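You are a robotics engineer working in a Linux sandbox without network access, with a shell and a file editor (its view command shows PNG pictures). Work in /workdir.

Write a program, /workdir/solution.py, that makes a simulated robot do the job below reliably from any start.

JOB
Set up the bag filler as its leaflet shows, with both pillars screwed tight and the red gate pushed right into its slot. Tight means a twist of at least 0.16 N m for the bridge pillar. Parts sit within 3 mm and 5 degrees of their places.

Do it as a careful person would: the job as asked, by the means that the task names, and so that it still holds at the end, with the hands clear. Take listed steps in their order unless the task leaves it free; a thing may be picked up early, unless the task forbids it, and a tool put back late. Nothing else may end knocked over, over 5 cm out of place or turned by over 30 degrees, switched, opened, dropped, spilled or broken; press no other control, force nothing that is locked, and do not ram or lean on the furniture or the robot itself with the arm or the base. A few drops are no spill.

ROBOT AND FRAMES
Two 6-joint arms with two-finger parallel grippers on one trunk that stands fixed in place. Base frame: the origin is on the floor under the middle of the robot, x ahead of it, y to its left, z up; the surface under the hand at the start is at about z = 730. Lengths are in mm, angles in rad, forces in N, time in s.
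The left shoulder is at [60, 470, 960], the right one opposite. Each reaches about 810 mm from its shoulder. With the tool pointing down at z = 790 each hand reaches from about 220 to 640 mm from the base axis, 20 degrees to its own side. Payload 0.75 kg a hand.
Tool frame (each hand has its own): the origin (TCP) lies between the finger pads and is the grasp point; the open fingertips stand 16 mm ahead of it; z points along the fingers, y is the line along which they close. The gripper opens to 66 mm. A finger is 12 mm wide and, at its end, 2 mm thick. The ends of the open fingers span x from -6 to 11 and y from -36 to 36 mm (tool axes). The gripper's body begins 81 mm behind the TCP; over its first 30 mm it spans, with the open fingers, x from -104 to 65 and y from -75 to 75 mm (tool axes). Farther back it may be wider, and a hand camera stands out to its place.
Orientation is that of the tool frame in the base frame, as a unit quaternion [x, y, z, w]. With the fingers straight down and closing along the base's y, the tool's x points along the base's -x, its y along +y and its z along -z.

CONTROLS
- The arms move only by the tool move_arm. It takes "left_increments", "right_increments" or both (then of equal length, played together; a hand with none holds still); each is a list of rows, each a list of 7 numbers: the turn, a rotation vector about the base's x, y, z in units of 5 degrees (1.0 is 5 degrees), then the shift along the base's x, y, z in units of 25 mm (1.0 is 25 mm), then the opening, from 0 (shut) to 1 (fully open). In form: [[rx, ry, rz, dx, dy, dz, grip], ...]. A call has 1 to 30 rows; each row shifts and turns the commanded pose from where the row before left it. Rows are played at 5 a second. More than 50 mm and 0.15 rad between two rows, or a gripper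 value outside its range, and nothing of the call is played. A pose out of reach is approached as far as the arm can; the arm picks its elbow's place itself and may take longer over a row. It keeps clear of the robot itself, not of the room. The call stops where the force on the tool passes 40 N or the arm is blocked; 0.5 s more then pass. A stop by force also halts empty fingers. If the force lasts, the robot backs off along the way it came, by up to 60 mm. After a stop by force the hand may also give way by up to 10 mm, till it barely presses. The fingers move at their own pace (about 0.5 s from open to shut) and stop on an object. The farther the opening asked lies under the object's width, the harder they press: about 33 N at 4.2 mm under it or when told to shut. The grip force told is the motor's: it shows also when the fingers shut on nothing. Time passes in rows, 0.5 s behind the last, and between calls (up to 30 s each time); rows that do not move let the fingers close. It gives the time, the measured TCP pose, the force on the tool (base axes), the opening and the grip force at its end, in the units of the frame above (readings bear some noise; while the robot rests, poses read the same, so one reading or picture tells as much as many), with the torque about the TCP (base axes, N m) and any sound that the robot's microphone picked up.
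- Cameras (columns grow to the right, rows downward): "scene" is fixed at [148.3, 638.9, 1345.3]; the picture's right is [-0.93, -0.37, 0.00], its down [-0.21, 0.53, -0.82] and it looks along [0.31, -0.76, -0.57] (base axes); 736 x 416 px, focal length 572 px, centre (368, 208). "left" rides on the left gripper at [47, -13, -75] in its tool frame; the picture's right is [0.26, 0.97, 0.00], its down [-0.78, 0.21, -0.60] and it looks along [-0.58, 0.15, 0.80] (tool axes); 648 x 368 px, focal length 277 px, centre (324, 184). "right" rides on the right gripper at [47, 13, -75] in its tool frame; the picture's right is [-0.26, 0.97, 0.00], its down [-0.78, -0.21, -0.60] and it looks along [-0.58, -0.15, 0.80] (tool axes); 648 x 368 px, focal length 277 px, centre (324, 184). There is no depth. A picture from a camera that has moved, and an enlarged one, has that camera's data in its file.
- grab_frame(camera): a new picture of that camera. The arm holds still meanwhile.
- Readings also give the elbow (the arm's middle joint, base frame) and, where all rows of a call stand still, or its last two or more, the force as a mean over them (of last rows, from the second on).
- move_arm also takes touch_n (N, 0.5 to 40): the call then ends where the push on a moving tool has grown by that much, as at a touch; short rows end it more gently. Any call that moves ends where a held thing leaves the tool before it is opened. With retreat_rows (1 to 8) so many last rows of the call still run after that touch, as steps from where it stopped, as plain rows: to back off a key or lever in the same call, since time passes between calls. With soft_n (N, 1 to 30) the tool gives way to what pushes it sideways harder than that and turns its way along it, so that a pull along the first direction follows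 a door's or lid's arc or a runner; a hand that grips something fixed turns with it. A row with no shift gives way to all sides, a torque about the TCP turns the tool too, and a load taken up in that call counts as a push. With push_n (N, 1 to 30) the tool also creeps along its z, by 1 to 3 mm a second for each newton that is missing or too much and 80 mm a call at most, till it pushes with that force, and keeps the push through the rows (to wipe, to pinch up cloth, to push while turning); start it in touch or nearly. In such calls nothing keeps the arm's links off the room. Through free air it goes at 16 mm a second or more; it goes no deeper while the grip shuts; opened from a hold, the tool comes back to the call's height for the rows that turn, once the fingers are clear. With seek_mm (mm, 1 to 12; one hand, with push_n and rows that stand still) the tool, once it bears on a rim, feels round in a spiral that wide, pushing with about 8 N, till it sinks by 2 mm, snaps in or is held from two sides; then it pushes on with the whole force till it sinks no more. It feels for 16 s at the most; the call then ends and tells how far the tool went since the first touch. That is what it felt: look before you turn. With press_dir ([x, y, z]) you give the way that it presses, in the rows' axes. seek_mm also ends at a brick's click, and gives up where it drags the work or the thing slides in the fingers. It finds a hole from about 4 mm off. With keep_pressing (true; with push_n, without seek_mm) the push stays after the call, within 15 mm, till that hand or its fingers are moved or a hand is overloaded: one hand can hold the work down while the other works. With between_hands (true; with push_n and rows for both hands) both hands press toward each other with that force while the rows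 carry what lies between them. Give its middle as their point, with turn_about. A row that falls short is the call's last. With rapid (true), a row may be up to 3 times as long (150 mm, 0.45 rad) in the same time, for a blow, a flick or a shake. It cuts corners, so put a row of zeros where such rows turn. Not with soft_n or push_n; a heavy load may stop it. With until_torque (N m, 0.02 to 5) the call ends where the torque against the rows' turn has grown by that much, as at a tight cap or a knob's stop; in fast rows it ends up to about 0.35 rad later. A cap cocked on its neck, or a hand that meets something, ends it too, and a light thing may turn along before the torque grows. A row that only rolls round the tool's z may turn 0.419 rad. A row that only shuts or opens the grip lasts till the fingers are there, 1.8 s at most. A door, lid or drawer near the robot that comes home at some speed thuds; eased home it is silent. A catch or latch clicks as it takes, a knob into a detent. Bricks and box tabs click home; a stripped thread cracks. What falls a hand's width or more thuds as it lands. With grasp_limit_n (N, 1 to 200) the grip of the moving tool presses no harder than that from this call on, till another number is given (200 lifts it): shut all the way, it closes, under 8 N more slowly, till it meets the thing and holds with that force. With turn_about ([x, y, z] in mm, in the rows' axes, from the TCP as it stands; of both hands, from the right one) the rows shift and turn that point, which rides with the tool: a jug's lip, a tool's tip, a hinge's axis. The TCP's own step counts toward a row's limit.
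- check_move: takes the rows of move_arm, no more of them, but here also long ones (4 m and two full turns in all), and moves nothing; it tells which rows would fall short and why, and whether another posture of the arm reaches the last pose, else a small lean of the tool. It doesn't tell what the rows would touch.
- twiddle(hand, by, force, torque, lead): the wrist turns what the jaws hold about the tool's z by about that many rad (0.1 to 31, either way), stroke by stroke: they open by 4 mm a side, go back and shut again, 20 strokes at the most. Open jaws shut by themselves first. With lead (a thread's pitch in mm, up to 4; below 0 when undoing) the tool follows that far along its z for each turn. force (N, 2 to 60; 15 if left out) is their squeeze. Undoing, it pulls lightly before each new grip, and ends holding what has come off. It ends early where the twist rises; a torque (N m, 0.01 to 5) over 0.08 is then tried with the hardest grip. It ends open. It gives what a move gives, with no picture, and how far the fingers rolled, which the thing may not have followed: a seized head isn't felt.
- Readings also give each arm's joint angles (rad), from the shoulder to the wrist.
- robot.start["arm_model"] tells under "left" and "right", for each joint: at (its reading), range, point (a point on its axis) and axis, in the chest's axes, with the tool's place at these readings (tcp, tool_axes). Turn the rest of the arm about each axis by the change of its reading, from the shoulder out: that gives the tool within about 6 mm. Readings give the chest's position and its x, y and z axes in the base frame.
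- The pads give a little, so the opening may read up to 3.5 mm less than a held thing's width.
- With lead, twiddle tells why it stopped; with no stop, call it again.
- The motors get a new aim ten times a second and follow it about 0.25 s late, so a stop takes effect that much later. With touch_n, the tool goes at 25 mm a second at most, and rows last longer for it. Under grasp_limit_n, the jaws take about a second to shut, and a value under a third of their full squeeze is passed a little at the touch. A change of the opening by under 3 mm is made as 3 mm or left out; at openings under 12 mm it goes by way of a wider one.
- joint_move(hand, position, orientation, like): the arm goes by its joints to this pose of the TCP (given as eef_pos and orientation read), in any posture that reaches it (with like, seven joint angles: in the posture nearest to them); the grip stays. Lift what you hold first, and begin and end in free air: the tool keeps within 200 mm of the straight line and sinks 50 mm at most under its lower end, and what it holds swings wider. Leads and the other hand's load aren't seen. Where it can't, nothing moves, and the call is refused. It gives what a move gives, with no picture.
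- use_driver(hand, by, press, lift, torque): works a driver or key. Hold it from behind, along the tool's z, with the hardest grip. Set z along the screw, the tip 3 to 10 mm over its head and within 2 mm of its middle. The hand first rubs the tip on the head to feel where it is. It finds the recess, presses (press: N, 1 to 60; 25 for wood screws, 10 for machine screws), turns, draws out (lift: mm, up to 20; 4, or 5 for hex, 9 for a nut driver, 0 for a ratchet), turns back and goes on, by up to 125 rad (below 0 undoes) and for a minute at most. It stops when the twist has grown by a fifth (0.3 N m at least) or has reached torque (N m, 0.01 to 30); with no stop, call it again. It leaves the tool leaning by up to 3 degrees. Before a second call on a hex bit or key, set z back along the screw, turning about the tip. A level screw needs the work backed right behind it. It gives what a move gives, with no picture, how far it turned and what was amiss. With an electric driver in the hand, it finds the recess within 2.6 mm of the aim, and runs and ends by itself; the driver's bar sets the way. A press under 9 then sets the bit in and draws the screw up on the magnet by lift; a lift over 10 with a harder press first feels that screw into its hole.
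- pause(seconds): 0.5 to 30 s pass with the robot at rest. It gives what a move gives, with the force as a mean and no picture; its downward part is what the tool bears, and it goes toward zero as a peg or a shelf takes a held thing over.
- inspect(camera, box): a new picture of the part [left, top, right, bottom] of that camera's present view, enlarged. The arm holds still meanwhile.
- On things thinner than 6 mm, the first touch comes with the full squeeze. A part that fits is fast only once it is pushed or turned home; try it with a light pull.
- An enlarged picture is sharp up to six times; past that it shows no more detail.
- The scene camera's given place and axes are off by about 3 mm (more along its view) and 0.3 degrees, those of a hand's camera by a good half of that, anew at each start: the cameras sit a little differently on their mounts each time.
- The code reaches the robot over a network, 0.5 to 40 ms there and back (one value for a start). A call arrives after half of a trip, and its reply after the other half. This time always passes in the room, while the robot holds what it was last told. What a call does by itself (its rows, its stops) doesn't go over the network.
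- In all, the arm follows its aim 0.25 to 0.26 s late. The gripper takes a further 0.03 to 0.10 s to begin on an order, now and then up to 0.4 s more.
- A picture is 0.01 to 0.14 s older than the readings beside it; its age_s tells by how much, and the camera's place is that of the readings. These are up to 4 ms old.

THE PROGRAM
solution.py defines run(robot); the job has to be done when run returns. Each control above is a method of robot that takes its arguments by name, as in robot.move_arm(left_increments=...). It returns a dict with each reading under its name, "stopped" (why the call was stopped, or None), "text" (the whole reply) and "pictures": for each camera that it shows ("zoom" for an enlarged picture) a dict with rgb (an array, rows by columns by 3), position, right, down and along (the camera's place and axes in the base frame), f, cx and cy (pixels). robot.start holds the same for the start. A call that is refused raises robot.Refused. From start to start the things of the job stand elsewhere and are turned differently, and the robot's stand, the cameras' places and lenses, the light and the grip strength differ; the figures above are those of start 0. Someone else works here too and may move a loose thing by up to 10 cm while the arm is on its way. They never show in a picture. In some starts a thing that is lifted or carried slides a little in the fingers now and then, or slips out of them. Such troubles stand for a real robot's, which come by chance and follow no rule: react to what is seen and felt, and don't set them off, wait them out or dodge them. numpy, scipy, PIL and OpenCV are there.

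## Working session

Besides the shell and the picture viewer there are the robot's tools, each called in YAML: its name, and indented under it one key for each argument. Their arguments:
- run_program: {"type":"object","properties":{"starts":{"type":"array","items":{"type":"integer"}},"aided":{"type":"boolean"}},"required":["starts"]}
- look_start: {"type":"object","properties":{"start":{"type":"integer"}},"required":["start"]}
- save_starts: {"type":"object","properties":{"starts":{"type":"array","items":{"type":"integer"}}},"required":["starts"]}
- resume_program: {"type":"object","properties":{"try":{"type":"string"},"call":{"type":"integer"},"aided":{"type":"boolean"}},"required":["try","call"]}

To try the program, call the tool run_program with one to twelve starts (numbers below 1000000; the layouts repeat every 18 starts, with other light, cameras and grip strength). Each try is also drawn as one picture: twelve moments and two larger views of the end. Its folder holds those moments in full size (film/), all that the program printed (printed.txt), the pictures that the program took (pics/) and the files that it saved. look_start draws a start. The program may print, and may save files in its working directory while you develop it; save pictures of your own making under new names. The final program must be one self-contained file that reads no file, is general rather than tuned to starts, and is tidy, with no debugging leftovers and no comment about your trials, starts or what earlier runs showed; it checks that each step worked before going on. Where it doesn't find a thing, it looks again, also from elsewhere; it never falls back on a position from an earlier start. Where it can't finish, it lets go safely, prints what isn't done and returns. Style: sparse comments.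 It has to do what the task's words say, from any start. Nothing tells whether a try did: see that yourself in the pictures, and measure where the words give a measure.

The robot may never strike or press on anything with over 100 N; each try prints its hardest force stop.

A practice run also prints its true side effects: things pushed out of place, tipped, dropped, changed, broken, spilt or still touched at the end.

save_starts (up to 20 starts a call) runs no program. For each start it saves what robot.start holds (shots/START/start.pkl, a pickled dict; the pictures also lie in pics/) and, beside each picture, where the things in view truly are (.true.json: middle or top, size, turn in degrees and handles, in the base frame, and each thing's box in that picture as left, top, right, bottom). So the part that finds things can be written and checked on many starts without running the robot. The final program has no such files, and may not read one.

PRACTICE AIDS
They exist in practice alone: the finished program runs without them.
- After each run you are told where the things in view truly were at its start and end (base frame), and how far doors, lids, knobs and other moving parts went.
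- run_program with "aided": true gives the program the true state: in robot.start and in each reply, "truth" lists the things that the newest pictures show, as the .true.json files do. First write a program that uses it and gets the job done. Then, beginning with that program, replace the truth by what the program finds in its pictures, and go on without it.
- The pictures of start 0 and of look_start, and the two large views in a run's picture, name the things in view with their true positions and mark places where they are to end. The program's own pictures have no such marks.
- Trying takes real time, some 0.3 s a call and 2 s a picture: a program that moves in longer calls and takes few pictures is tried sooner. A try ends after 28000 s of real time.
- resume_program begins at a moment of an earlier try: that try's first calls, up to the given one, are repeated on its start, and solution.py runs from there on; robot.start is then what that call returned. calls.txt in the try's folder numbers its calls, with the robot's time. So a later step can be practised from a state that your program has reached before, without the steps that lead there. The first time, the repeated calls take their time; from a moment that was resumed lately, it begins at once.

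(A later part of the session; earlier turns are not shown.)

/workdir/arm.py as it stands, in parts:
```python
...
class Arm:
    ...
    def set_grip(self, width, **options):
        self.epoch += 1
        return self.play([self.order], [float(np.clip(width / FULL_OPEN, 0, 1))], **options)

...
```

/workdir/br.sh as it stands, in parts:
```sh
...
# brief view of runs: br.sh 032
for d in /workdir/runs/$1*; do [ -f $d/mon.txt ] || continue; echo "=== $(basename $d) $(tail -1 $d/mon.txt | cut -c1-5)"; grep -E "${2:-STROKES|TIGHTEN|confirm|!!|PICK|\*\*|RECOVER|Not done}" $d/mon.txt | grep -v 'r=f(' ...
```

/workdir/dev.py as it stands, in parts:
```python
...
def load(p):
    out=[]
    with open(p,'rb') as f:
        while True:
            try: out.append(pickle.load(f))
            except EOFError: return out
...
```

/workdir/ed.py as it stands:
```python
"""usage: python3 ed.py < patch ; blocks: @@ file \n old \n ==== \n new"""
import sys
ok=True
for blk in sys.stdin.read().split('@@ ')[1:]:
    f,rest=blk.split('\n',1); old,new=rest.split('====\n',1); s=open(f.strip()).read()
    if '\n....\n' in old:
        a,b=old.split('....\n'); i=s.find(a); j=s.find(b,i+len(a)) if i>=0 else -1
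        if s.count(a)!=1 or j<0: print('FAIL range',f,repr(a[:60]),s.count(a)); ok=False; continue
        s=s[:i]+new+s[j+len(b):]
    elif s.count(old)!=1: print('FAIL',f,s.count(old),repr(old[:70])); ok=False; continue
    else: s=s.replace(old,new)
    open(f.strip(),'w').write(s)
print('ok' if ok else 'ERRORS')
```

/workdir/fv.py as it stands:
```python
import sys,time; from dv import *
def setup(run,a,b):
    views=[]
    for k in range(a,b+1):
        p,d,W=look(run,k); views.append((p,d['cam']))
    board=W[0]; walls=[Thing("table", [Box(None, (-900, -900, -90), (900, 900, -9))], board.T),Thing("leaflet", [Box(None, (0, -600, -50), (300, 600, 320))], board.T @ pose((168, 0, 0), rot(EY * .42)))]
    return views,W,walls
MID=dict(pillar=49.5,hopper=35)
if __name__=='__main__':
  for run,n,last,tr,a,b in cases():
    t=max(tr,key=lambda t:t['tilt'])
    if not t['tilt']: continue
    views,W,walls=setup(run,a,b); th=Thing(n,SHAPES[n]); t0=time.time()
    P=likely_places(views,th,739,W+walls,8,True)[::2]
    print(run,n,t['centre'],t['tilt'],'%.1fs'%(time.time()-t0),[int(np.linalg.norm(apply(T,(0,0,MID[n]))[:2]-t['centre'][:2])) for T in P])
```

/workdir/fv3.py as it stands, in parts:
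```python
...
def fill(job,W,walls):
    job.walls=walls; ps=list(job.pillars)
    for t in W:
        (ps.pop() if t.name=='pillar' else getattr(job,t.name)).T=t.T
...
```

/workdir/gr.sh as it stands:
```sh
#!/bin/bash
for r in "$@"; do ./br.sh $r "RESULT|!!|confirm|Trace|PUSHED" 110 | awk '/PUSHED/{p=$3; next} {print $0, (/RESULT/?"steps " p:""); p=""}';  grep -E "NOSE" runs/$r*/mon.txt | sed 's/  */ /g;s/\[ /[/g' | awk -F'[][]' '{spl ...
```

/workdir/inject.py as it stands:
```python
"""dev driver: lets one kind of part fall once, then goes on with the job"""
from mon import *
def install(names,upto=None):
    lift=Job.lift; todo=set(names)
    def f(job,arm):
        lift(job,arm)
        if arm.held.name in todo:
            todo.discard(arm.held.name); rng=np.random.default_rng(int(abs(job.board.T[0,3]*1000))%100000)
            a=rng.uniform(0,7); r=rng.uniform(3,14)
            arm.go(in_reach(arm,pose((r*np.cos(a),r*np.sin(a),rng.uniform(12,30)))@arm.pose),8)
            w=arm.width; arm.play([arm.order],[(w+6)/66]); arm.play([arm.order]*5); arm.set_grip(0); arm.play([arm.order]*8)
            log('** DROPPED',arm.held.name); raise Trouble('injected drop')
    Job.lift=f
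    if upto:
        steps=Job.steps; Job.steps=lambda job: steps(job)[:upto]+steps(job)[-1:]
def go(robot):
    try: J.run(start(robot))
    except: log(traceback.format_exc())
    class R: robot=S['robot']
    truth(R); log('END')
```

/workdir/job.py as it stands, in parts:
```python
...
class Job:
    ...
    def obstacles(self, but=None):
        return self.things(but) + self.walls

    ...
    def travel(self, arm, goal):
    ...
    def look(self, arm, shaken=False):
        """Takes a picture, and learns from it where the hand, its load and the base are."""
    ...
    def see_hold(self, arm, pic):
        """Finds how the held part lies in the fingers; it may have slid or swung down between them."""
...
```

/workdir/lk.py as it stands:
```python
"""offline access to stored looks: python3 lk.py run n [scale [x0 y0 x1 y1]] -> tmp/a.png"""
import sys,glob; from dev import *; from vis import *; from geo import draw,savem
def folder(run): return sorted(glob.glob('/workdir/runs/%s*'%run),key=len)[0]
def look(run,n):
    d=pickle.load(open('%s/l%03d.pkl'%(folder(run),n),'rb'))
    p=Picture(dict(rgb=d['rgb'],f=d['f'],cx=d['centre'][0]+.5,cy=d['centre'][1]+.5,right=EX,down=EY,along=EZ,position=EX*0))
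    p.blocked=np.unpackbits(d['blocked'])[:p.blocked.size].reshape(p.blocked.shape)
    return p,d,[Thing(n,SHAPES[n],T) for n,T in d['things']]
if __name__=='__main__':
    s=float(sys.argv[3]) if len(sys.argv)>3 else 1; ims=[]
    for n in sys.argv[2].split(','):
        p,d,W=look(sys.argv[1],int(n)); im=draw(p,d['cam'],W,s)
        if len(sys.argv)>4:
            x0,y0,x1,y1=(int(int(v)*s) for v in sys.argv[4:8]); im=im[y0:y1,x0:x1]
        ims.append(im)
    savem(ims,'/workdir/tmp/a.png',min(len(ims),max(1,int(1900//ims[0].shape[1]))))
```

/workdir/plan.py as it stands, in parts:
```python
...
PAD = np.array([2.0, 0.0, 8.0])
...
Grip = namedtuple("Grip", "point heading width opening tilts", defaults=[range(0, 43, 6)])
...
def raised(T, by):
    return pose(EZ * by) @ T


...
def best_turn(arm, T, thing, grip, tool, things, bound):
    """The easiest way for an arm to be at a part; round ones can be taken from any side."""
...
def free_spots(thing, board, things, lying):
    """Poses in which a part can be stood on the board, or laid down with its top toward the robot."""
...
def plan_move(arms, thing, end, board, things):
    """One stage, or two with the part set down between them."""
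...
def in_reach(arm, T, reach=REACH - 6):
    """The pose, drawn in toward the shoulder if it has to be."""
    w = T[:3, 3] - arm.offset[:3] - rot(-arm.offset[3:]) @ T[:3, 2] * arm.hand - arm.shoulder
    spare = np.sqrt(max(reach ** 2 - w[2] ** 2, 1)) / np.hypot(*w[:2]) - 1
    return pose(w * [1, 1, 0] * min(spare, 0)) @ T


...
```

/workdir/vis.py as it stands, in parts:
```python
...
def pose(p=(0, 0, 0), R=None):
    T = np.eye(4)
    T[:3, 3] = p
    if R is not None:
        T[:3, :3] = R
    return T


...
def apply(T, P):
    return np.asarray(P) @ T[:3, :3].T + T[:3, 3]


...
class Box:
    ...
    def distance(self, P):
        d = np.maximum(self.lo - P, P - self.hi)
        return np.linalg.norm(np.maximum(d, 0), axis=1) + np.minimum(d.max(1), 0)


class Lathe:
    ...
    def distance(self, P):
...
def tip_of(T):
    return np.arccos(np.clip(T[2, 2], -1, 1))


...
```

```bash
cd /workdir && for s in 1 2 4 6 7 9; do echo "== $s"; grep -E 'DROPPED|spot|PICK|!!|TRUTH' runs/064_start$s/mon.txt | sed 's/  */ /g; s/TRUTH.*| pillar \(.*\)| pillar \([^|]*\).*/TRUTH \1 ; \2/; s/\(spot pillar.*)\).*/\1/' | cut -c1-130 | uniq -f1 | head -$([ $s = 4 ] && echo 24 || echo 7); done
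```

```text
== 1
 19 spot bridge (array([370.01, -68.38, 739.69]), 86) bridge 0.77/461 bridge 0.90/535 bridge 0.90/532 bridge 0.77/461 bridge 0.90/
 19 spot cover (array([ 365.54, -225.45, 739.08]), 0) cover 0.89/264 cover 0.90/265 cover 0.90/265 cover 0.90/265
 19 spot gate (array([414.63, 179.48, 751.35]), 0) gate 0.88/173 gate 0.67/126 gate 0.57/121 gate 0.85/161 gate 0.29/50 gate 0.25/
 19 spot hopper (array([ 548.22, -239.29, 746.04]), 0) hopper 0.95/288 hopper 0.96/280 hopper 0.19/70 hopper 0.42/124 hopper 0.13/
 19 spot cup (array([409.65, 71.68, 738.62]), 0) cup 0.90/184 cup 0.87/224 cup 0.24/46 cup 0.28/58
 19 spot pillar (array([558.77, 106.19, 738.8 ]), 0)
 19 spot pillar (array([559.02, 166.25, 738.52]), 0)
== 2
 19 spot bridge (array([303.59, 2.39, 739.44]), -4) bridge 0.85/636 bridge 0.94/708 bridge 0.42/310 bridge 0.38/274 bridge 0.94/70
 19 spot cover (array([ 284.41, -209.28, 738.76]), 0) cover 0.87/305 cover 0.87/305 cover 0.87/305 cover 0.87/305
 19 spot gate (array([356.14, 124.84, 751.35]), 0) gate 0.84/134 gate 0.42/60 gate 0.40/57 gate 0.48/65 gate 0.26/43 gate 0.14/14 
 19 spot hopper (array([ 491.09, -292.5 , 747.51]), 0) hopper 0.98/297 hopper 0.97/284 hopper 0.47/168 hopper 0.28/94 hopper 0.42/
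 19 spot cup (array([370.53, 50.1 , 738.28]), 0) cup 0.87/157 cup 0.37/72 cup 0.37/92 cup 0.46/84
 19 spot pillar (array([500.3 , 52.26, 739.29]), 0)
 19 spot pillar (array([500.16, 112.29, 739.38]), 0)
== 4
 21 spot bridge (array([379.89, 1.86, 740.96]), 0) bridge 0.82/490 bridge 0.92/594 bridge 0.45/290 bridge 0.81/487 bridge 0.92/595
 21 spot cover (array([ 383.16, -177.83, 739.21]), 0) cover 0.84/277 cover 0.84/278 cover 0.85/279 cover 0.84/278
 21 spot gate (array([409.68, 229.76, 751.54]), 0) gate 0.89/172 gate 0.60/109 gate 0.42/85 gate 0.23/39 gate 0.24/46 gate 0.84/15
 21 spot hopper (array([ 543.94, -187.87, 747.75]), 0) hopper 0.94/252 hopper 0.86/223 hopper 0.21/71 hopper 0.33/138 hopper 0.43/
 21 spot cup (array([424.28, 155. , 738.28]), 0) cup 0.89/181 cup 0.44/108 cup 0.39/61 cup 0.33/67
 21 spot pillar (array([553.94, 157.14, 739.34]), 0)
 21 spot pillar (array([554.89, 217.15, 738.19]), 0)
 21 PICK pillar 1 left t42 w24 az24>-47 to [515. -66. 760.] cost 4.5
 40 ** DROPPED pillar
 40 !! bring Trouble injected drop
 41 TRUTH [550, 215] y0 t0 z739  ; [549, 162] y-3 t1 z755 
 136 !! put Trouble the pillar does not go in
 137 TRUTH [550, 215] y0 t0 z739  ; [497, -53] y-76 t37 z761 
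 219 !! put Trouble the pillar does not go in
 220 TRUTH [550, 215] y0 t0 z739  ; [420, -87] y-85 t43 z736 
 249 !! confirm Trouble the pillar is not seen at its place
 250 TRUTH [550, 215] y0 t0 z739  ; [432, -84] y115 t90 z737 
 263 spot pillar None pillar 0.61/40 pillar 0.62/44 pillar 0.44/37 pillar 0.34/30 pillar 0.65/51 pillar 0.63/47 pillar 0.49/36 pil
 271 spot pillar None pillar 0.49/35 pillar 0.52/35 pillar 0.33/42 pillar 0.28/30 pillar 0.40/47 pillar 0.40/47 pillar 0.34/42 pil
 279 spot pillar None pillar 0.41/162 pillar 0.43/171 pillar 0.49/204 pillar 0.48/199 pillar 0.42/179 pillar 0.45/184 pillar 0.49/
 287 spot pillar None pillar 0.41/117 pillar 0.48/134 pillar 0.36/111 pillar 0.37/133 pillar 0.55/135 pillar 0.53/132 pillar 0.55/
 295 spot pillar None pillar 0.22/45 pillar 0.29/43 pillar 0.33/49 pillar 0.34/51 pillar 0.25/40 pillar 0.29/46 pillar 0.36/51 pil
 304 spot pillar None pillar 0.39/112 pillar 0.35/95 pillar 0.42/94 pillar 0.19/78 pillar 0.23/80 pillar 0.18/65 pillar 0.35/107 p
 310 spot pillar None pillar 0.43/289 pillar 0.64/401 pillar 0.64/401 pillar 0.50/236 pillar 0.51/234 pillar 0.37/199 pillar 0.43/
== 6
 21 spot bridge (array([362.5 , -96.4 , 741.06]), 0) bridge 0.84/478 bridge 0.95/580 bridge 0.46/286 bridge 0.39/222 bridge 0.95/5
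 21 spot cover (array([ 386.15, -269.48, 739.03]), 0) cover 0.87/308 cover 0.87/309 cover 0.87/308 cover 0.87/309
 21 spot gate (array([393.74, 130.96, 751.56]), 0) gate 0.87/117 gate 0.47/52 gate 0.34/36 gate 0.26/30 gate 0.21/21 gate 0.23/23 
 21 spot hopper (array([ 526.15, -286.99, 746.35]), 0) hopper 0.96/299 hopper 0.97/288 hopper 0.35/129 hopper 0.31/97 hopper 0.35/
 21 spot cup (array([465.01, 46.83, 739.64]), 0) cup 0.82/239 cup 0.00/0 cup 0.33/63 cup 0.31/63
 21 spot pillar (array([536.9 , 57.41, 739.95]), 0)
 21 spot pillar (array([537.86, 117.28, 739.45]), 0)
== 7
 21 spot bridge (array([ 331.3 , -152.19, 740.61]), 0) bridge 0.81/466 bridge 0.93/592 bridge 0.92/589 bridge 0.81/470 bridge 0.92
 21 spot cover (array([ 343.29, -356.92, 738.97]), 0) cover 0.88/305 cover 0.88/304 cover 0.88/306 cover 0.88/306
 21 spot gate (array([361.01, 75.8 , 751.57]), 0) gate 0.88/151 gate 0.54/88 gate 0.32/50 gate 0.24/36 gate 0.20/29 gate 0.73/121 
 21 spot hopper (array([ 495.84, -341.56, 747.66]), 0) hopper 0.95/295 hopper 0.90/272 hopper 0.22/49 hopper 0.36/149 hopper 0.43/
 21 spot cup (array([427.06, -6.82, 739.19]), 0) cup 0.86/214 cup 0.33/75 cup 0.30/40 cup 0.07/4
 21 spot pillar (array([505.16, 3.33, 739.46]), 0)
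 21 spot pillar (array([505.66, 63.35, 738.58]), 0)
== 9
 19 spot bridge (array([324.01, -96.06, 741.08]), 0) bridge 0.86/535 bridge 0.96/640 bridge 0.96/640 bridge 0.86/535 bridge 0.96/6
 19 spot cover (array([ 362.16, -265.93, 739.09]), 0) cover 0.88/312 cover 0.88/312 cover 0.88/312 cover 0.88/312
 19 spot gate (array([355.47, 132.14, 751.29]), 0) gate 0.90/141 gate 0.46/60 gate 0.41/48 gate 0.49/64 gate 0.30/45 gate 0.37/46 
 19 spot hopper (array([ 488.47, -286.34, 746.19]), 0) hopper 0.95/281 hopper 0.95/274 hopper 0.23/72 hopper 0.44/146 hopper 0.45/
 19 spot cup (array([369.44, 57.37, 739.34]), 0) cup 0.91/169 cup 0.73/8 cup 0.91/168 cup 0.29/41
 19 spot pillar (array([499.57, 58.73, 738.92]), 0)
 19 spot pillar (array([499.83, 118.74, 738.81]), 0)
```

```bash
cd /workdir && cat > ad.sh <<'EOF'
#!/bin/bash
# after the drop: ad.sh run [lines]
for d in /workdir/runs/$1*; do echo "== $(basename $d)"; awk '/DROPPED/{f=1} f' $d/mon.txt | grep -E 'spot|PICK|!!|TRUTH|confirm' | grep -v injected | sed 's/  */ /g' | python3 -c "
import sys,re
last=''
for l in sys.stdin:
    l=l.strip()
    if 'TRUTH' in l: l=l.split()[0]+' TRUTH '+' ; '.join(x.strip() for x in l.split('TRUTH')[1].split('|') if '${3:-pillar}' in x)
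    if 'spot' in l: l=re.sub(r'(\)\)?|None) (pillar|hopper|gate|cup|cover|bridge) .*',r'\1',l).replace('array','')
    k=l.split(' ',1)[1]
    if k!=last: print(l[:120])
    last=k" | head -${2:-6}; done
EOF
chmod +x ad.sh; ./ad.sh 064 4; awk '$1>=41 && $1<=140' runs/064_start4/mon.txt | grep -E 'PICK|look|lower|spot' | sed 's/  */ /g; s/surp.*cam/cam/' | cut -c1-200 | head -14
```

```text
== 064_start0
38 TRUTH pillar [508, 173] y0 t0 z756 ; pillar [500, 105] y0 t0 z739
65 PICK pillar 1 right t12 w24 az71>35 to [ 456. -115. 760.] cost 0.3
107 confirm pillar [-0.01 -0.07 0.22 -0.06 -0.08 0. ] pillar 0.91/145 pillar 0.89/143 pillar 0.91/145
108 TRUTH pillar [460, -118] y-47 t0 z760 ; pillar [500, 105] y0 t0 z739
== 064_start1
42 TRUTH pillar [545, 159] y-1 t1 z756 ; pillar [550, 105] y0 t0 z739
70 PICK pillar 1 right t12 w24 az59>35 to [ 518. -117. 760.] cost 0.3
108 confirm pillar [ 0.12 -0.21 -0.11 0.1 -0.03 0. ] pillar 0.96/149 pillar 0.95/148 pillar 0.95/148
109 TRUTH pillar [509, -118] y-48 t0 z760 ; pillar [550, 105] y0 t0 z739
== 064_start2
40 TRUTH pillar [500, 115] y0 t0 z739 ; pillar [589, 47] y85 t90 z730
51 spot pillar (([569.94, -3.17, 755.76]), -94)
51 !! bring Trouble no arm can carry the pillar to its place
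52 TRUTH pillar [500, 115] y0 t0 z739 ; pillar [589, 47] y85 t90 z730
== 064_start3
38 TRUTH pillar [500, 215] y0 t0 z739 ; pillar [488, 155] y0 t0 z755
80 confirm pillar [ 0.11 0.3 -0.25 -0.03 0. 0. ] pillar 0.88/66 pillar 0.89/66 pillar 0.89/66
81 TRUTH pillar [500, 215] y0 t0 z739 ; pillar [460, -68] y-48 t0 z760
206 TRUTH pillar [500, 215] y0 t0 z739 ; pillar [460, -68] y-52 t0 z755
== 064_start4
41 TRUTH pillar [550, 215] y0 t0 z739 ; pillar [549, 162] y-3 t1 z755
136 !! put Trouble the pillar does not go in
137 TRUTH pillar [550, 215] y0 t0 z739 ; pillar [497, -53] y-76 t37 z761
219 !! put Trouble the pillar does not go in
== 064_start6
44 TRUTH pillar [540, 86] y30 t46 z741 ; pillar [553, 54] y0 t3 z739
55 spot pillar (([529.42, 37.28, 742.94]), 90)
55 !! bring Trouble no arm can carry the pillar to its place
56 TRUTH pillar [540, 86] y30 t46 z741 ; pillar [553, 54] y0 t3 z739
== 064_start7
43 TRUTH pillar [500, 65] y0 t0 z739 ; pillar [560, 3] y-8 t111 z719
55 spot pillar (([520.47, -7.77, 768.88]), -166)
55 !! bring Trouble no arm can carry the pillar to its place
56 TRUTH pillar [500, 65] y0 t0 z739 ; pillar [560, 3] y-8 t111 z719
== 064_start9
40 TRUTH pillar [500, 115] y0 t0 z739 ; pillar [505, 54] y1 t0 z758
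45 !! travel Trouble the right arm was stopped: stopped in row 6 (right hand): the held thing left the tool; the command
46 TRUTH pillar [500, 115] y0 t0 z739 ; pillar [572, -45] y90 t90 z726
57 spot pillar (([562.75, 7.2 , 755.52]), 97)
 44 look 12 l [551. 162.8 896.5] cam 0.00/0 base 0.00/0 hold [ 3.62 -0.1 0.62 0.08 -1.58 -0.07]
 49 look 13 l [512. -66.1 866.5] cam 0.87/90 base 0.33/3 hold [ 3.62 -0.1 0.62 0.08 -1.58 -0.07]
 62 lower 3 to 14.60 reached 20.15 off [ 1.11 -0.12 -0.01 -0.29 -0.31 -0.65] F [ 8.9 -9.1 18.9]
 63 look 14 l [515.2 -65. 852.3] cam 0.91/117 base 0.73/11 hold [ 3.62 -0.1 0.62 0.08 -1.58 -0.07]
 66 lower 3 to -6 reached 18.91 off [ 2.02 -0.42 -0.02 -0.88 -0.4 -0.23] F [ 7.7 -7.6 21.1]
 67 look 15 l [516.3 -65.4 850.9] cam 0.88/115 base 0.73/11 hold [ 3.62 -0.1 0.62 0.08 -1.58 -0.07]
 81 lower 3 to 14.60 reached 16.12 off [ 0.07 -2.7 -0.01 -0.24 -0.17 0.12] F [ 2.9 -4.9 8.2]
 82 look 16 l [514.4 -67.7 847.9] cam 0.93/128 base 0.83/15 hold [ 3.62 -0.1 0.62 0.08 -1.58 -0.07]
 85 lower 3 to -6 reached 15.44 off [ 0.6 -3.38 -0.02 -0.21 -0.85 0.01] F [ 0.6 -2.1 10.5]
 86 look 17 l [514.8 -68.5 847.2] cam 0.93/127 base 0.76/13 hold [ 3.62 -0.1 0.62 0.08 -1.58 -0.07]
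 94 lower 2 to 14.60 reached 18.35 off [ 0.85 -1.44 -0.01 -0.65 -0.03 -0.17] F [ 1. -1.5 3.1]
 95 look 18 l [515.8 -66.6 850.1] cam 0.89/118 base 0.75/12 hold [ 3.62 -0.1 0.62 0.08 -1.58 -0.07]
 99 lower 4 to -6 reached 13.73 off [ 1.43 -2.11 -0.01 -0.43 -0.35 -0.02] F [-0.3 0.3 9.2]
 100 look 19 l [516.4 -67.2 845.5] cam 0.92/127 base 0.78/14 hold [ 3.62 -0.1 0.62 0.08 -1.58 -0.07]
```

```bash
cd /workdir && awk '$1>=38 && $1<=64' runs/064_start4/mon.txt | grep -E 'look' | sed 's/  */ /g; s/surp.*base \[[^]]*\]//' | cut -c1-260; python3 lk.py 064_start4 11,12,13,14 1.4
```

```text
 44 look 12 l [551. 162.8 896.5]  pillar 0.88/70 pillar 0.88/68 pillar 0.74/60 pillar 0.74/54 pillar 0.62/56 cam 0.00/0 cam 0.00/0 base 0.00/0 hold [ 3.62 -0.1 0.62 0.08 -1.58 -0.07]
 49 look 13 l [512. -66.1 866.5]  pillar 0.04/3 pillar 0.04/3 pillar 0.09/7 pillar 0.15/11 pillar 0.03/2 cam 0.87/90 base 0.33/3 hold [ 3.62 -0.1 0.62 0.08 -1.58 -0.07]
 63 look 14 l [515.2 -65. 852.3]  pillar 0.20/16 pillar 0.39/31 pillar 0.25/20 pillar 0.32/24 pillar 0.25/18 cam 0.91/117 base 0.73/11 hold [ 3.62 -0.1 0.62 0.08 -1.58 -0.07]
```

View /workdir/tmp/a.png

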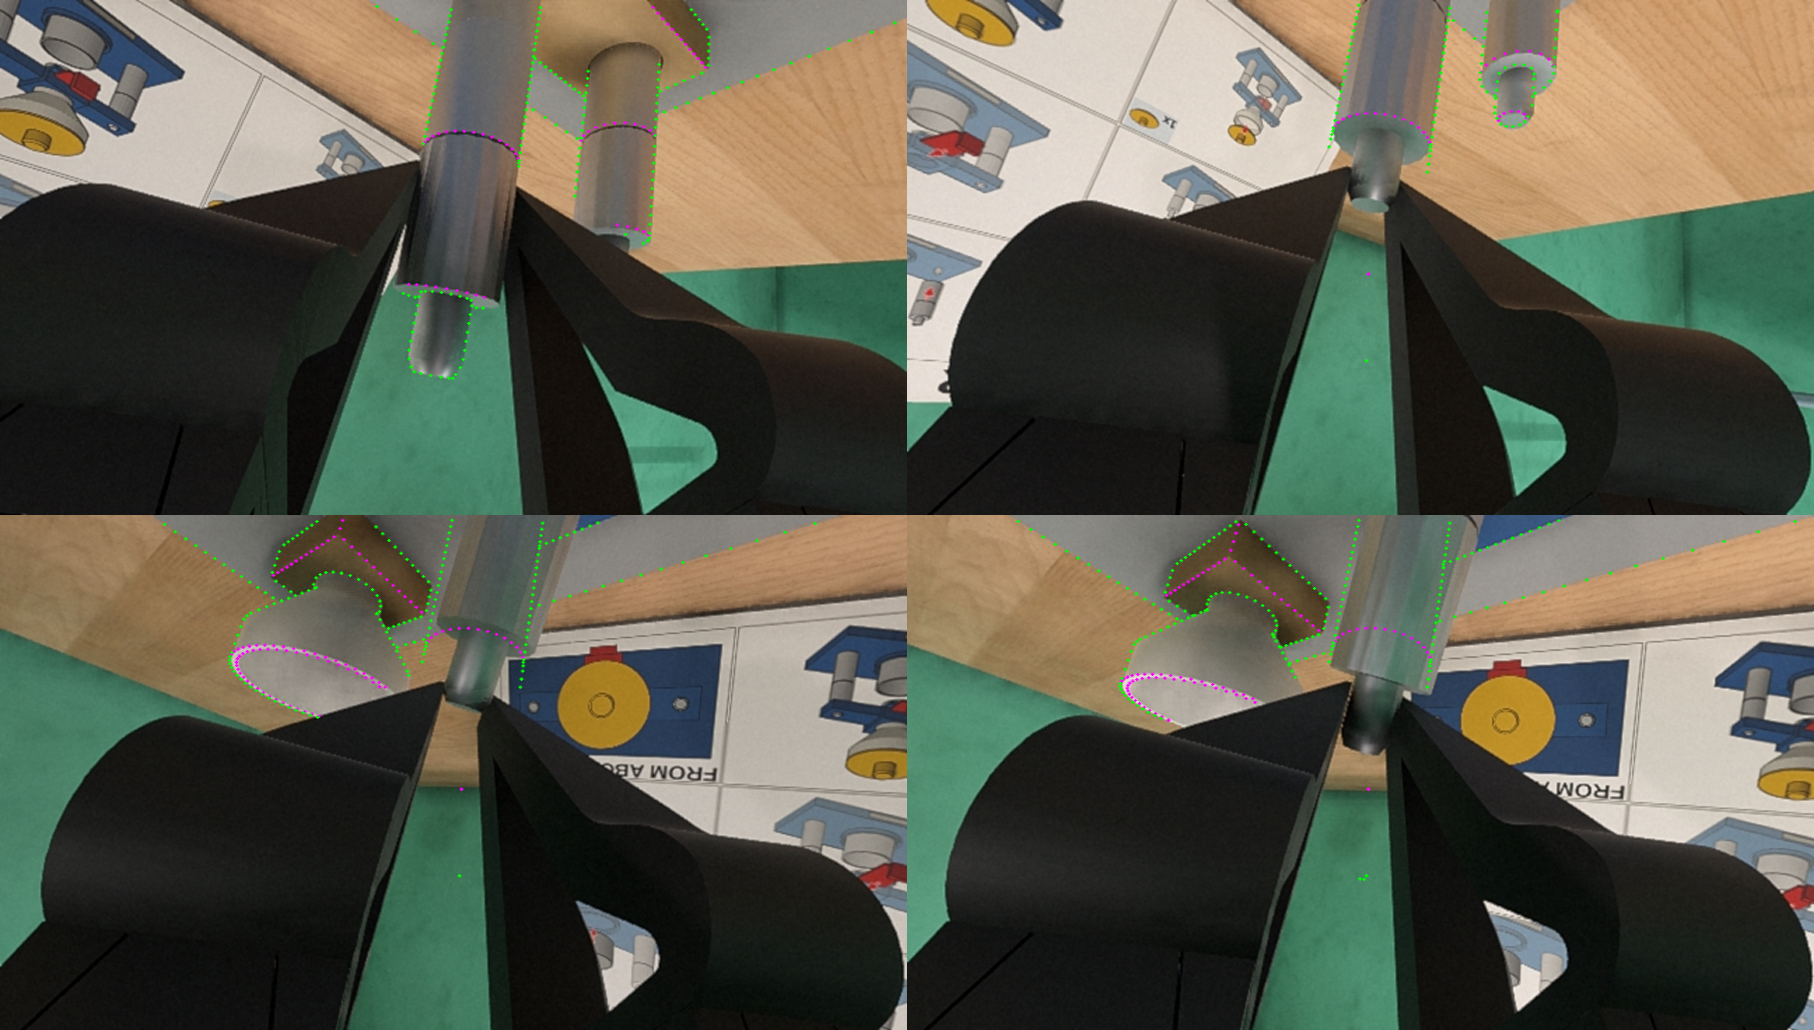

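```bash
cd /workdir && python3 ed.py <<'EOF'
@@ job.py
            guesses = [(0, 0, 1), (0, 0, 3), (9, 0, 2), (18, 0, 2), (27, 0, 2)]
====
            guesses = [(0, 0, 1), (0, 0, 3), (9, 0, 2), (18, 0, 2), (27, 0, 2)] + [(35, 0, 2)] * arm.slipped
@@ job.py
                doubt = 20 * (slid < 20) if arm.slipped else 15 * bool(slid or swing) + 3 * (wide > 1)
                fits.append((count * (2 - 1 / max(share, .1)) * (count > 27) - doubt, part.T))
====
                doubt = 0 if arm.slipped else 15 * bool(slid or swing) + 3 * (wide > 1)
                if not arm.slipped or part.distance(PAD + np.outer((-.5, .5), EY * arm.width)).min() > -4:
                    fits.append((count * (2 - 1 / max(share, .1)) * (count > 27) - doubt, part.T))
@@ job.py
        spots = free_spots(part, self.board, things, lying=self.stages[0].grip.tilts[0] > 60)
====
        spots = free_spots(part, self.board, things, lying=part.name in LYING and arm.hold[2, 2] > -.5)
@@ plan.py
FALLEN_GRIPS = dict(pillar=[Grip((-5, 0, 60), 0, 24, 44, range(36, 61, 6)), Grip((-1, 0, 45), 0, 24, 44, range(66, 127, 12))],
====
FALLEN_GRIPS = dict(pillar=[Grip((-4.5, 0, 52), 0, 24, 44, range(42, 139, 12))],
EOF
cat > fv5.py <<'EOF'
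from fv3 import *
import job as J
# hold after the re-catch
p,d,W=look('064_start4',12); job=pickle.load(open(sorted(glob.glob(folder('064_start4')+'/state_21.pkl'))[0],'rb'))
arm=job.arms[0]; p0,d0,W0=look('064_start4',11)
arm.held=job.pillars[0]; arm.hold=d0['hold']; arm.gripped=d0['width']; arm.width=d['width']; arm.mount=d['mount']; arm.told=d['cam']@inv(d['mount']); arm.sights=[]
job.see_hold(arm,p); print(arm.width,apply(inv(arm.hold),PAD).round(1),job.hold_seen)
for s in (2,6,7,9):
    d=folder('064_start%d'%s); n=max(int(f[-7:-4]) for f in glob.glob(d+'/l[0-9]*.pkl'))
    job=pickle.load(open(sorted(glob.glob(d+'/state_*.pkl'),key=lambda f:-int(f.split('_')[-1][:-4]))[0],'rb'))
    views,W,walls=setup('064_start%d'%s,n,n); fill(job,W,walls)
    part=max(job.pillars,key=lambda p:tip_of(p.T)); t0=time.time()
    c,st=plan_move(job.arms,part,job.base.T@pose((0,-68,21)),job.board,job.obstacles(part))
    print(s,(inv(job.board.T)@part.T)[:3,2:].T.round(2).tolist(),'%.1f '%c+' ; '.join('%s t%d'%(x.arm.side,round(np.degrees(np.arccos(np.clip(-x.tool[2,2],-1,1))))) for x in st or []),'%.0fs'%(time.time()-t0))
EOF
python3 fv5.py
```

```text
ok
10.8 [ 1.8  0.  99.9] True
2 [[0.0, 0.0, 1.0], [99.42, 155.06, 0.29]] 3.7 right t36 0s
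6 [[0.0, -0.0, 1.0], [99.02, 154.84, 0.95]] 5.4 left t24 ; right t6 1s
7 [[-0.0, -0.0, 1.0], [100.07, 214.96, -0.42]] 4.6 left t18 ; right t0 1s
9 [[0.0, 0.0, 1.0], [99.89, 155.18, -0.08]] 3.5 right t36 0s
```

```bash
cd /workdir && python3 ed.py <<'EOF'
@@ inject.py
            arm.go(in_reach(arm,pose((r*np.cos(a),r*np.sin(a),rng.uniform(12,30)))@arm.pose),8)
====
            arm.go(in_reach(arm,pose((r*np.cos(a),r*np.sin(a),rng.uniform(12,30)))@arm.pose),8)
            if arm.held.name=='pillar':
                spots=free_spots(arm.held,job.board,job.obstacles(arm.held),True); rng.shuffle(spots)
                for T in spots:
                    T=pose(T[:3,3]+EZ*8,rot(np.cross(EZ,T[:3,2])*.35)); T=best_turn(arm,T,arm.held,job.stages[0].grip,inv(arm.hold),job.obstacles(arm.held),8)[1]
                    if T is not None: job.travel(arm,T@inv(arm.hold)); break
                arm.set_grip(50); arm.go(raised(arm.pose,40))
EOF
cat > solution.py <<'EOF'
import sys; sys.path.insert(0,'/workdir')
from inject import *
install(['pillar'],2)
run=go
EOF
```

```text
ok
```

run_program:
  starts: [0,1,3,4,7,9]
  aided: true

```text
start 0: the program ran to its end; ended at 512 s after 181 calls; force stops 0; side effects: none; picture: runs/065_start0/film.png
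truly, at the start (base frame, mm): catch cup middle [342.0, 103.0, 758.0], turned 18.0 degrees; hopper bridge middle [320.0, -50.0, 760.0], turned -90.0 degrees; slide gate middle [356.0, 178.0, 763.0], turned -90.0 degrees; button hopper middle [490.0, -240.0, 782.0], turned -90.0 degrees; hopper cover middle [329.0, -230.0, 754.0], turned -117.0 degrees; bridge pillar middle [500.0, 165.0, 788.0], turned -90.0 degrees; bridge pillar middle [500.0, 105.0, 788.0], turned -90.0 degrees; filler base middle [460.0, -50.0, 753.0], turned -90.0 degrees; filler board middle [400.0, -50.0, 744.0], turned -90.0 degrees; bag filler leaflet middle [686.0, -122.0, 863.0], turned -89.0 degrees
truly, at the end (base frame, mm): catch cup middle [342.0, 103.0, 758.0], turned 18.0 degrees; hopper bridge middle [320.0, -50.0, 760.0], turned -90.0 degrees; slide gate middle [355.0, 178.0, 763.0], turned -90.0 degrees; button hopper middle [490.0, -240.0, 782.0], turned -90.0 degrees; hopper cover middle [329.0, -230.0, 754.0], turned -117.0 degrees; bridge pillar middle [500.0, 165.0, 788.0], turned -90.0 degrees; bridge pillar middle [292.0, 188.0, 751.0], turned -5.0 degrees
Not done: the right pillar (no arm can carry the pillar to its place).

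start 1: the program ran to its end; ended at 202 s after 93 calls; force stops 0; side effects: none; picture: runs/065_start1/film.png
truly, at the start (base frame, mm): catch cup middle [401.0, 70.0, 758.0], turned -46.0 degrees; hopper bridge middle [362.0, -74.0, 759.0], turned -4.0 degrees; slide gate middle [406.0, 178.0, 763.0], turned -90.0 degrees; button hopper middle [540.0, -240.0, 782.0], turned -90.0 degrees; hopper cover middle [358.0, -227.0, 754.0], turned 60.0 degrees; bridge pillar middle [550.0, 165.0, 788.0], turned -90.0 degrees; bridge pillar middle [550.0, 105.0, 788.0], turned -90.0 degrees; filler board middle [450.0, -50.0, 744.0], turned -90.0 degrees; filler base middle [510.0, -50.0, 753.0], turned -90.0 degrees
truly, at the end (base frame, mm): catch cup middle [401.0, 70.0, 758.0], turned -46.0 degrees; hopper bridge middle [362.0, -74.0, 759.0], turned -4.0 degrees; slide gate middle [405.0, 178.0, 763.0], turned -90.0 degrees; button hopper middle [540.0, -240.0, 782.0], turned -90.0 degrees; hopper cover middle [358.0, -227.0, 754.0], turned 60.0 degrees; bridge pillar middle [355.0, 188.0, 751.0], turned -16.0 degrees; bridge pillar middle [550.0, 105.0, 788.0], turned -90.0 degrees
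Not done: the right pillar (no arm can carry the pillar to its place).

start 3: the program ran to its end; ended at 1853 s after 442 calls; force stops 0; side effects: none; picture: runs/065_start3/film.png
truly, at the start (base frame, mm): catch cup middle [370.0, 153.0, 758.0], turned -90.0 degrees; hopper bridge middle [320.0, 0.0, 760.0], turned -90.0 degrees; slide gate middle [356.0, 228.0, 763.0], turned -90.0 degrees; button hopper middle [490.0, -190.0, 782.0], turned -90.0 degrees; hopper cover middle [350.0, -190.0, 754.0], turned -90.0 degrees; bridge pillar middle [500.0, 215.0, 788.0], turned -90.0 degrees; bridge pillar middle [500.0, 155.0, 788.0], turned -90.0 degrees; filler board middle [400.0, 0.0, 744.0], turned -90.0 degrees; filler base middle [460.0, 0.0, 753.0], turned -90.0 degrees; bag filler leaflet middle [696.0, 85.0, 863.0], turned -85.0 degrees
truly, at the end (base frame, mm): catch cup middle [370.0, 153.0, 758.0], turned -90.0 degrees; hopper bridge middle [320.0, 0.0, 760.0], turned -90.0 degrees; slide gate middle [355.0, 228.0, 763.0], turned -90.0 degrees; button hopper middle [490.0, -190.0, 782.0], turned -90.0 degrees; hopper cover middle [350.0, -190.0, 754.0], turned -90.0 degrees; bridge pillar middle [500.0, 215.0, 788.0], turned -90.0 degrees; bridge pillar middle [285.0, 212.0, 751.0], turned 175.0 degrees
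Not done: the right pillar (not found: pillar).

start 4: the program ran to its end; ended at 187 s after 92 calls; force stops 0; side effects: none; picture: runs/065_start4/film.png
truly, at the start (base frame, mm): catch cup middle [420.0, 153.0, 758.0], turned -90.0 degrees; hopper bridge middle [370.0, 0.0, 760.0], turned -90.0 degrees; slide gate middle [406.0, 228.0, 763.0], turned -90.0 degrees; button hopper middle [540.0, -190.0, 782.0], turned -90.0 degrees; hopper cover middle [379.0, -180.0, 754.0], turned 103.0 degrees; bridge pillar middle [550.0, 215.0, 788.0], turned -90.0 degrees; bridge pillar middle [550.0, 155.0, 788.0], turned -90.0 degrees; filler board middle [450.0, 0.0, 744.0], turned -90.0 degrees; filler base middle [510.0, 0.0, 753.0], turned -90.0 degrees
truly, at the end (base frame, mm): catch cup middle [420.0, 153.0, 758.0], turned -90.0 degrees; hopper bridge middle [370.0, 0.0, 760.0], turned -90.0 degrees; slide gate middle [406.0, 228.0, 763.0], turned -90.0 degrees; button hopper middle [540.0, -190.0, 782.0], turned -90.0 degrees; hopper cover middle [379.0, -180.0, 754.0], turned 103.0 degrees; bridge pillar middle [550.0, 215.0, 788.0], turned -90.0 degrees; bridge pillar middle [337.0, 94.0, 751.0], turned 150.0 degrees
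Not done: the right pillar (no arm can carry the pillar to its place).

start 7: the program ran to its end; ended at 292 s after 111 calls; force stops 0; side effects: none; picture: runs/065_start7/film.png
truly, at the start (base frame, mm): catch cup middle [422.0, -5.0, 758.0], turned -90.0 degrees; hopper bridge middle [320.0, -150.0, 760.0], turned -90.0 degrees; slide gate middle [356.0, 78.0, 763.0], turned -90.0 degrees; button hopper middle [490.0, -340.0, 782.0], turned -90.0 degrees; hopper cover middle [337.0, -355.0, 754.0], turned -49.0 degrees; bridge pillar middle [500.0, 65.0, 788.0], turned -90.0 degrees; bridge pillar middle [500.0, 5.0, 788.0], turned -90.0 degrees; filler base middle [460.0, -150.0, 753.0], turned -90.0 degrees; filler board middle [400.0, -150.0, 744.0], turned -90.0 degrees; bag filler leaflet middle [700.0, -56.0, 863.0], turned -96.0 degrees
truly, at the end (base frame, mm): catch cup middle [422.0, -5.0, 758.0], turned -90.0 degrees; hopper bridge middle [320.0, -150.0, 760.0], turned -90.0 degrees; slide gate middle [355.0, 78.0, 763.0], turned -90.0 degrees; button hopper middle [490.0, -340.0, 782.0], turned -90.0 degrees; hopper cover middle [337.0, -355.0, 754.0], turned -48.0 degrees; bridge pillar middle [500.0, 65.0, 788.0], turned -90.0 degrees; bridge pillar middle [272.0, 26.0, 751.0], turned 165.0 degrees; filler board middle [400.0, -150.0, 744.0], turned -90.0 degrees; filler base middle [460.0, -150.0, 753.0], turned -90.0 degrees
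Not done: the right pillar (no arm can carry the pillar to its place).

start 9: the program ran to its end; ended at 376 s after 246 calls; force stops 0; side effects: none; picture: runs/065_start9/film.png
truly, at the start (base frame, mm): catch cup middle [370.0, 53.0, 758.0], turned -90.0 degrees; hopper bridge middle [320.0, -100.0, 760.0], turned -90.0 degrees; slide gate middle [356.0, 128.0, 763.0], turned -90.0 degrees; button hopper middle [490.0, -290.0, 782.0], turned -90.0 degrees; hopper cover middle [364.0, -270.0, 754.0], turned 94.0 degrees; bridge pillar middle [500.0, 115.0, 788.0], turned -90.0 degrees; bridge pillar middle [500.0, 55.0, 788.0], turned -90.0 degrees; filler board middle [400.0, -100.0, 744.0], turned -90.0 degrees; filler base middle [460.0, -100.0, 753.0], turned -90.0 degrees
truly, at the end (base frame, mm): catch cup middle [370.0, 53.0, 758.0], turned -90.0 degrees; hopper bridge middle [320.0, -100.0, 760.0], turned -90.0 degrees; slide gate middle [356.0, 128.0, 763.0], turned -90.0 degrees; button hopper middle [490.0, -290.0, 782.0], turned -90.0 degrees; hopper cover middle [364.0, -270.0, 754.0], turned 94.0 degrees; bridge pillar middle [500.0, 115.0, 788.0], turned -90.0 degrees; bridge pillar middle [296.0, 86.0, 751.0], turned -180.0 degrees; filler board middle [400.0, -100.0, 744.0], turned -90.0 degrees; filler base middle [460.0, -100.0, 753.0], turned -90.0 degrees
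Not done: the right pillar (the pillar is no longer where it was).
```

```bash
cd /workdir && ./ad.sh 065 9
```

```text
== 065_start0
47 TRUTH pillar [500, 165] y0 t0 z739 ; pillar [292, 188] y85 t90 z735
58 spot pillar None
98 !! survey Trouble not found: pillar
99 TRUTH pillar [500, 165] y0 t0 z739 ; pillar [292, 188] y85 t90 z735
108 spot pillar None
149 !! survey Trouble not found: pillar
150 TRUTH pillar [500, 165] y0 t0 z739 ; pillar [292, 188] y85 t90 z735
159 spot pillar (([278.29, 141.08, 750.22]), 86)
159 !! bring Trouble no arm can carry the pillar to its place
== 065_start1
48 TRUTH pillar [355, 188] y74 t90 z737 ; pillar [550, 105] y0 t0 z739
59 spot pillar None
65 spot pillar (([566.69, 86.03, 750. ]), -95)
65 !! bring Trouble no arm can carry the pillar to its place
66 TRUTH pillar [355, 188] y74 t90 z737 ; pillar [550, 105] y0 t0 z739
68 !! bring Trouble no arm can carry the pillar to its place
69 TRUTH pillar [355, 188] y74 t90 z737 ; pillar [550, 105] y0 t0 z739
71 !! bring Trouble no arm can carry the pillar to its place
72 TRUTH pillar [355, 188] y74 t90 z737 ; pillar [550, 105] y0 t0 z739
== 065_start3
45 TRUTH pillar [500, 215] y0 t0 z739 ; pillar [285, 212] y265 t90 z739
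56 spot pillar None
94 !! survey Trouble not found: pillar
95 TRUTH pillar [500, 215] y0 t0 z739
104 spot pillar None
143 !! survey Trouble not found: pillar
144 TRUTH pillar [500, 215] y0 t0 z739
153 spot pillar None
192 !! survey Trouble not found: pillar
== 065_start4
53 TRUTH pillar [550, 215] y0 t0 z739 ; pillar [337, 94] y240 t90 z736
64 spot pillar (([322.32, 70.06, 759.72]), -120)
64 !! bring Trouble no arm can carry the pillar to its place
65 TRUTH pillar [550, 215] y0 t0 z739 ; pillar [337, 94] y240 t90 z736
67 !! bring Trouble no arm can carry the pillar to its place
68 TRUTH pillar [550, 215] y0 t0 z739 ; pillar [337, 94] y240 t90 z736
70 !! bring Trouble no arm can carry the pillar to its place
71 TRUTH pillar [550, 215] y0 t0 z739 ; pillar [337, 94] y240 t90 z736
73 !! bring Trouble no arm can carry the pillar to its place
== 065_start7
48 TRUTH pillar [500, 65] y0 t0 z739 ; pillar [272, 26] y255 t90 z735
58 spot pillar None
83 spot pillar (([506.86, 62.52, 759.26]), 97)
83 !! bring Trouble no arm can carry the pillar to its place
84 TRUTH pillar [500, 65] y0 t0 z739 ; pillar [272, 26] y255 t90 z735
86 !! bring Trouble no arm can carry the pillar to its place
87 TRUTH pillar [500, 65] y0 t0 z739 ; pillar [272, 26] y255 t90 z735
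89 !! bring Trouble no arm can carry the pillar to its place
90 TRUTH pillar [500, 65] y0 t0 z739 ; pillar [272, 26] y255 t90 z735
== 065_start9
44 TRUTH pillar [500, 115] y0 t0 z739 ; pillar [449, 77] y-88 t90 z736
54 spot pillar (([438.83, 131.45, 754.29]), 92)
54 PICK pillar 2 left t90 w24 az92>-90 to [285. 141. 751.] cost 1.3
91 !! watch Trouble the pillar has moved
92 TRUTH pillar [500, 115] y0 t0 z739 ; pillar [281, 85] y270 t90 z738
94 PICK pillar 1 right t66 w24 az89>-48 to [ 459. -164. 760.] cost 4.4
101 !! watch Trouble the pillar has moved
102 TRUTH pillar [500, 115] y0 t0 z739 ; pillar [281, 85] y270 t90 z738
104 PICK pillar 1 right t66 w24 az90>-48 to [ 459. -164. 760.] cost 4.9
```

```bash
cd /workdir && ls && wc -l vis.py arm.py plan.py job.py && cat solution.py && cat build.py && cat inject.py
```

```text
__pycache__
ad.sh
arm.py
bm.py
br.sh
build.py
cont.sh
dev.py
drops.py
dv.py
ed.py
endstat.py
endstat2.py
exp.py
f1.py
f2.py
f3.py
f4.py
fitgeo.py
full.py
fv.py
fv2.py
fv3.py
fv4.py
fv5.py
g1.py
g2.py
g3.py
g4.py
geo.py
gr.sh
gt.sh
h1.py
h2.py
h3.py
inject.py
j1.py
j2.py
j3.py
j4.py
j5.py
j6.py
j7.py
job.py
jq.py
k1.py
k2.py
k3.py
k4.py
kin.py
last.sh
lk.py
mon.py
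mon.txt
mont.py
mv.py
mv2.py
nb.py
p1.py
p2.py
par.json
pics
plan.py
q1.py
q2.py
runs
s1.py
shots
sl2.py
slides.py
solution.py
start0
t1.py
t2.py
t3.py
t4.py
t5.py
t6.py
t7.py
tmp
tr.sh
vis.py
zs.py
  488 vis.py
  262 arm.py
  196 plan.py
  740 job.py
 1686 total
import sys; sys.path.insert(0,'/workdir')
from inject import *
install(['pillar'],2)
run=go
"""Joins the modules into one self-contained file."""
import re,sys
HEAD='''"""Sets up the bag filler: pillars, cup, bridge, gate, hopper and cover, in the leaflet's order.

Each hand camera is matched against edge models of the board and the parts. That tells where the parts are, and where
the hand truly is, which the joint readings give only roughly.
"""
from collections import namedtuple
from contextlib import suppress
from functools import lru_cache

import cv2
import numpy as np
from scipy.linalg import block_diag
from scipy.spatial.transform import Rotation
'''
out=HEAD
for f,title in (('vis.py','Geometry and vision'),('arm.py','The arms'),('plan.py','Planning'),('job.py','The job')):
    body=re.sub(r'^(from|import) .*\n','',open(f).read(),flags=re.M).strip('\n')
    out+=('\n' if f=='vis.py' else '\n\n')+'# %s\n\n'%title+body+'\n'
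open(sys.argv[1] if len(sys.argv)>1 else 'solution.py','w').write(out)
"""dev driver: lets one kind of part fall once, then goes on with the job"""
from mon import *
def install(names,upto=None):
    lift=Job.lift; todo=set(names)
    def f(job,arm):
        lift(job,arm)
        if arm.held.name in todo:
            todo.discard(arm.held.name); rng=np.random.default_rng(int(abs(job.board.T[0,3]*1000))%100000)
            a=rng.uniform(0,7); r=rng.uniform(3,14)
            arm.go(in_reach(arm,pose((r*np.cos(a),r*np.sin(a),rng.uniform(12,30)))@arm.pose),8)
            if arm.held.name=='pillar':
                spots=free_spots(arm.held,job.board,job.obstacles(arm.held),True); rng.shuffle(spots)
                for T in spots:
                    T=pose(T[:3,3]+EZ*8,rot(np.cross(EZ,T[:3,2])*.35)); T=best_turn(arm,T,arm.held,job.stages[0].grip,inv(arm.hold),job.obstacles(arm.held),8)[1]
                    if T is not None: job.travel(arm,T@inv(arm.hold)); break
                arm.set_grip(50); arm.go(raised(arm.pose,40))
            w=arm.width; arm.play([arm.order],[(w+6)/66]); arm.play([arm.order]*5); arm.set_grip(0); arm.play([arm.order]*8)
            log('** DROPPED',arm.held.name); raise Trouble('injected drop')
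    Job.lift=f
    if upto:
        steps=Job.steps; Job.steps=lambda job: steps(job)[:upto]+steps(job)[-1:]
def go(robot):
    try: J.run(start(robot))
    except: log(traceback.format_exc())
    class R: robot=S['robot']
    truth(R); log('END')
```

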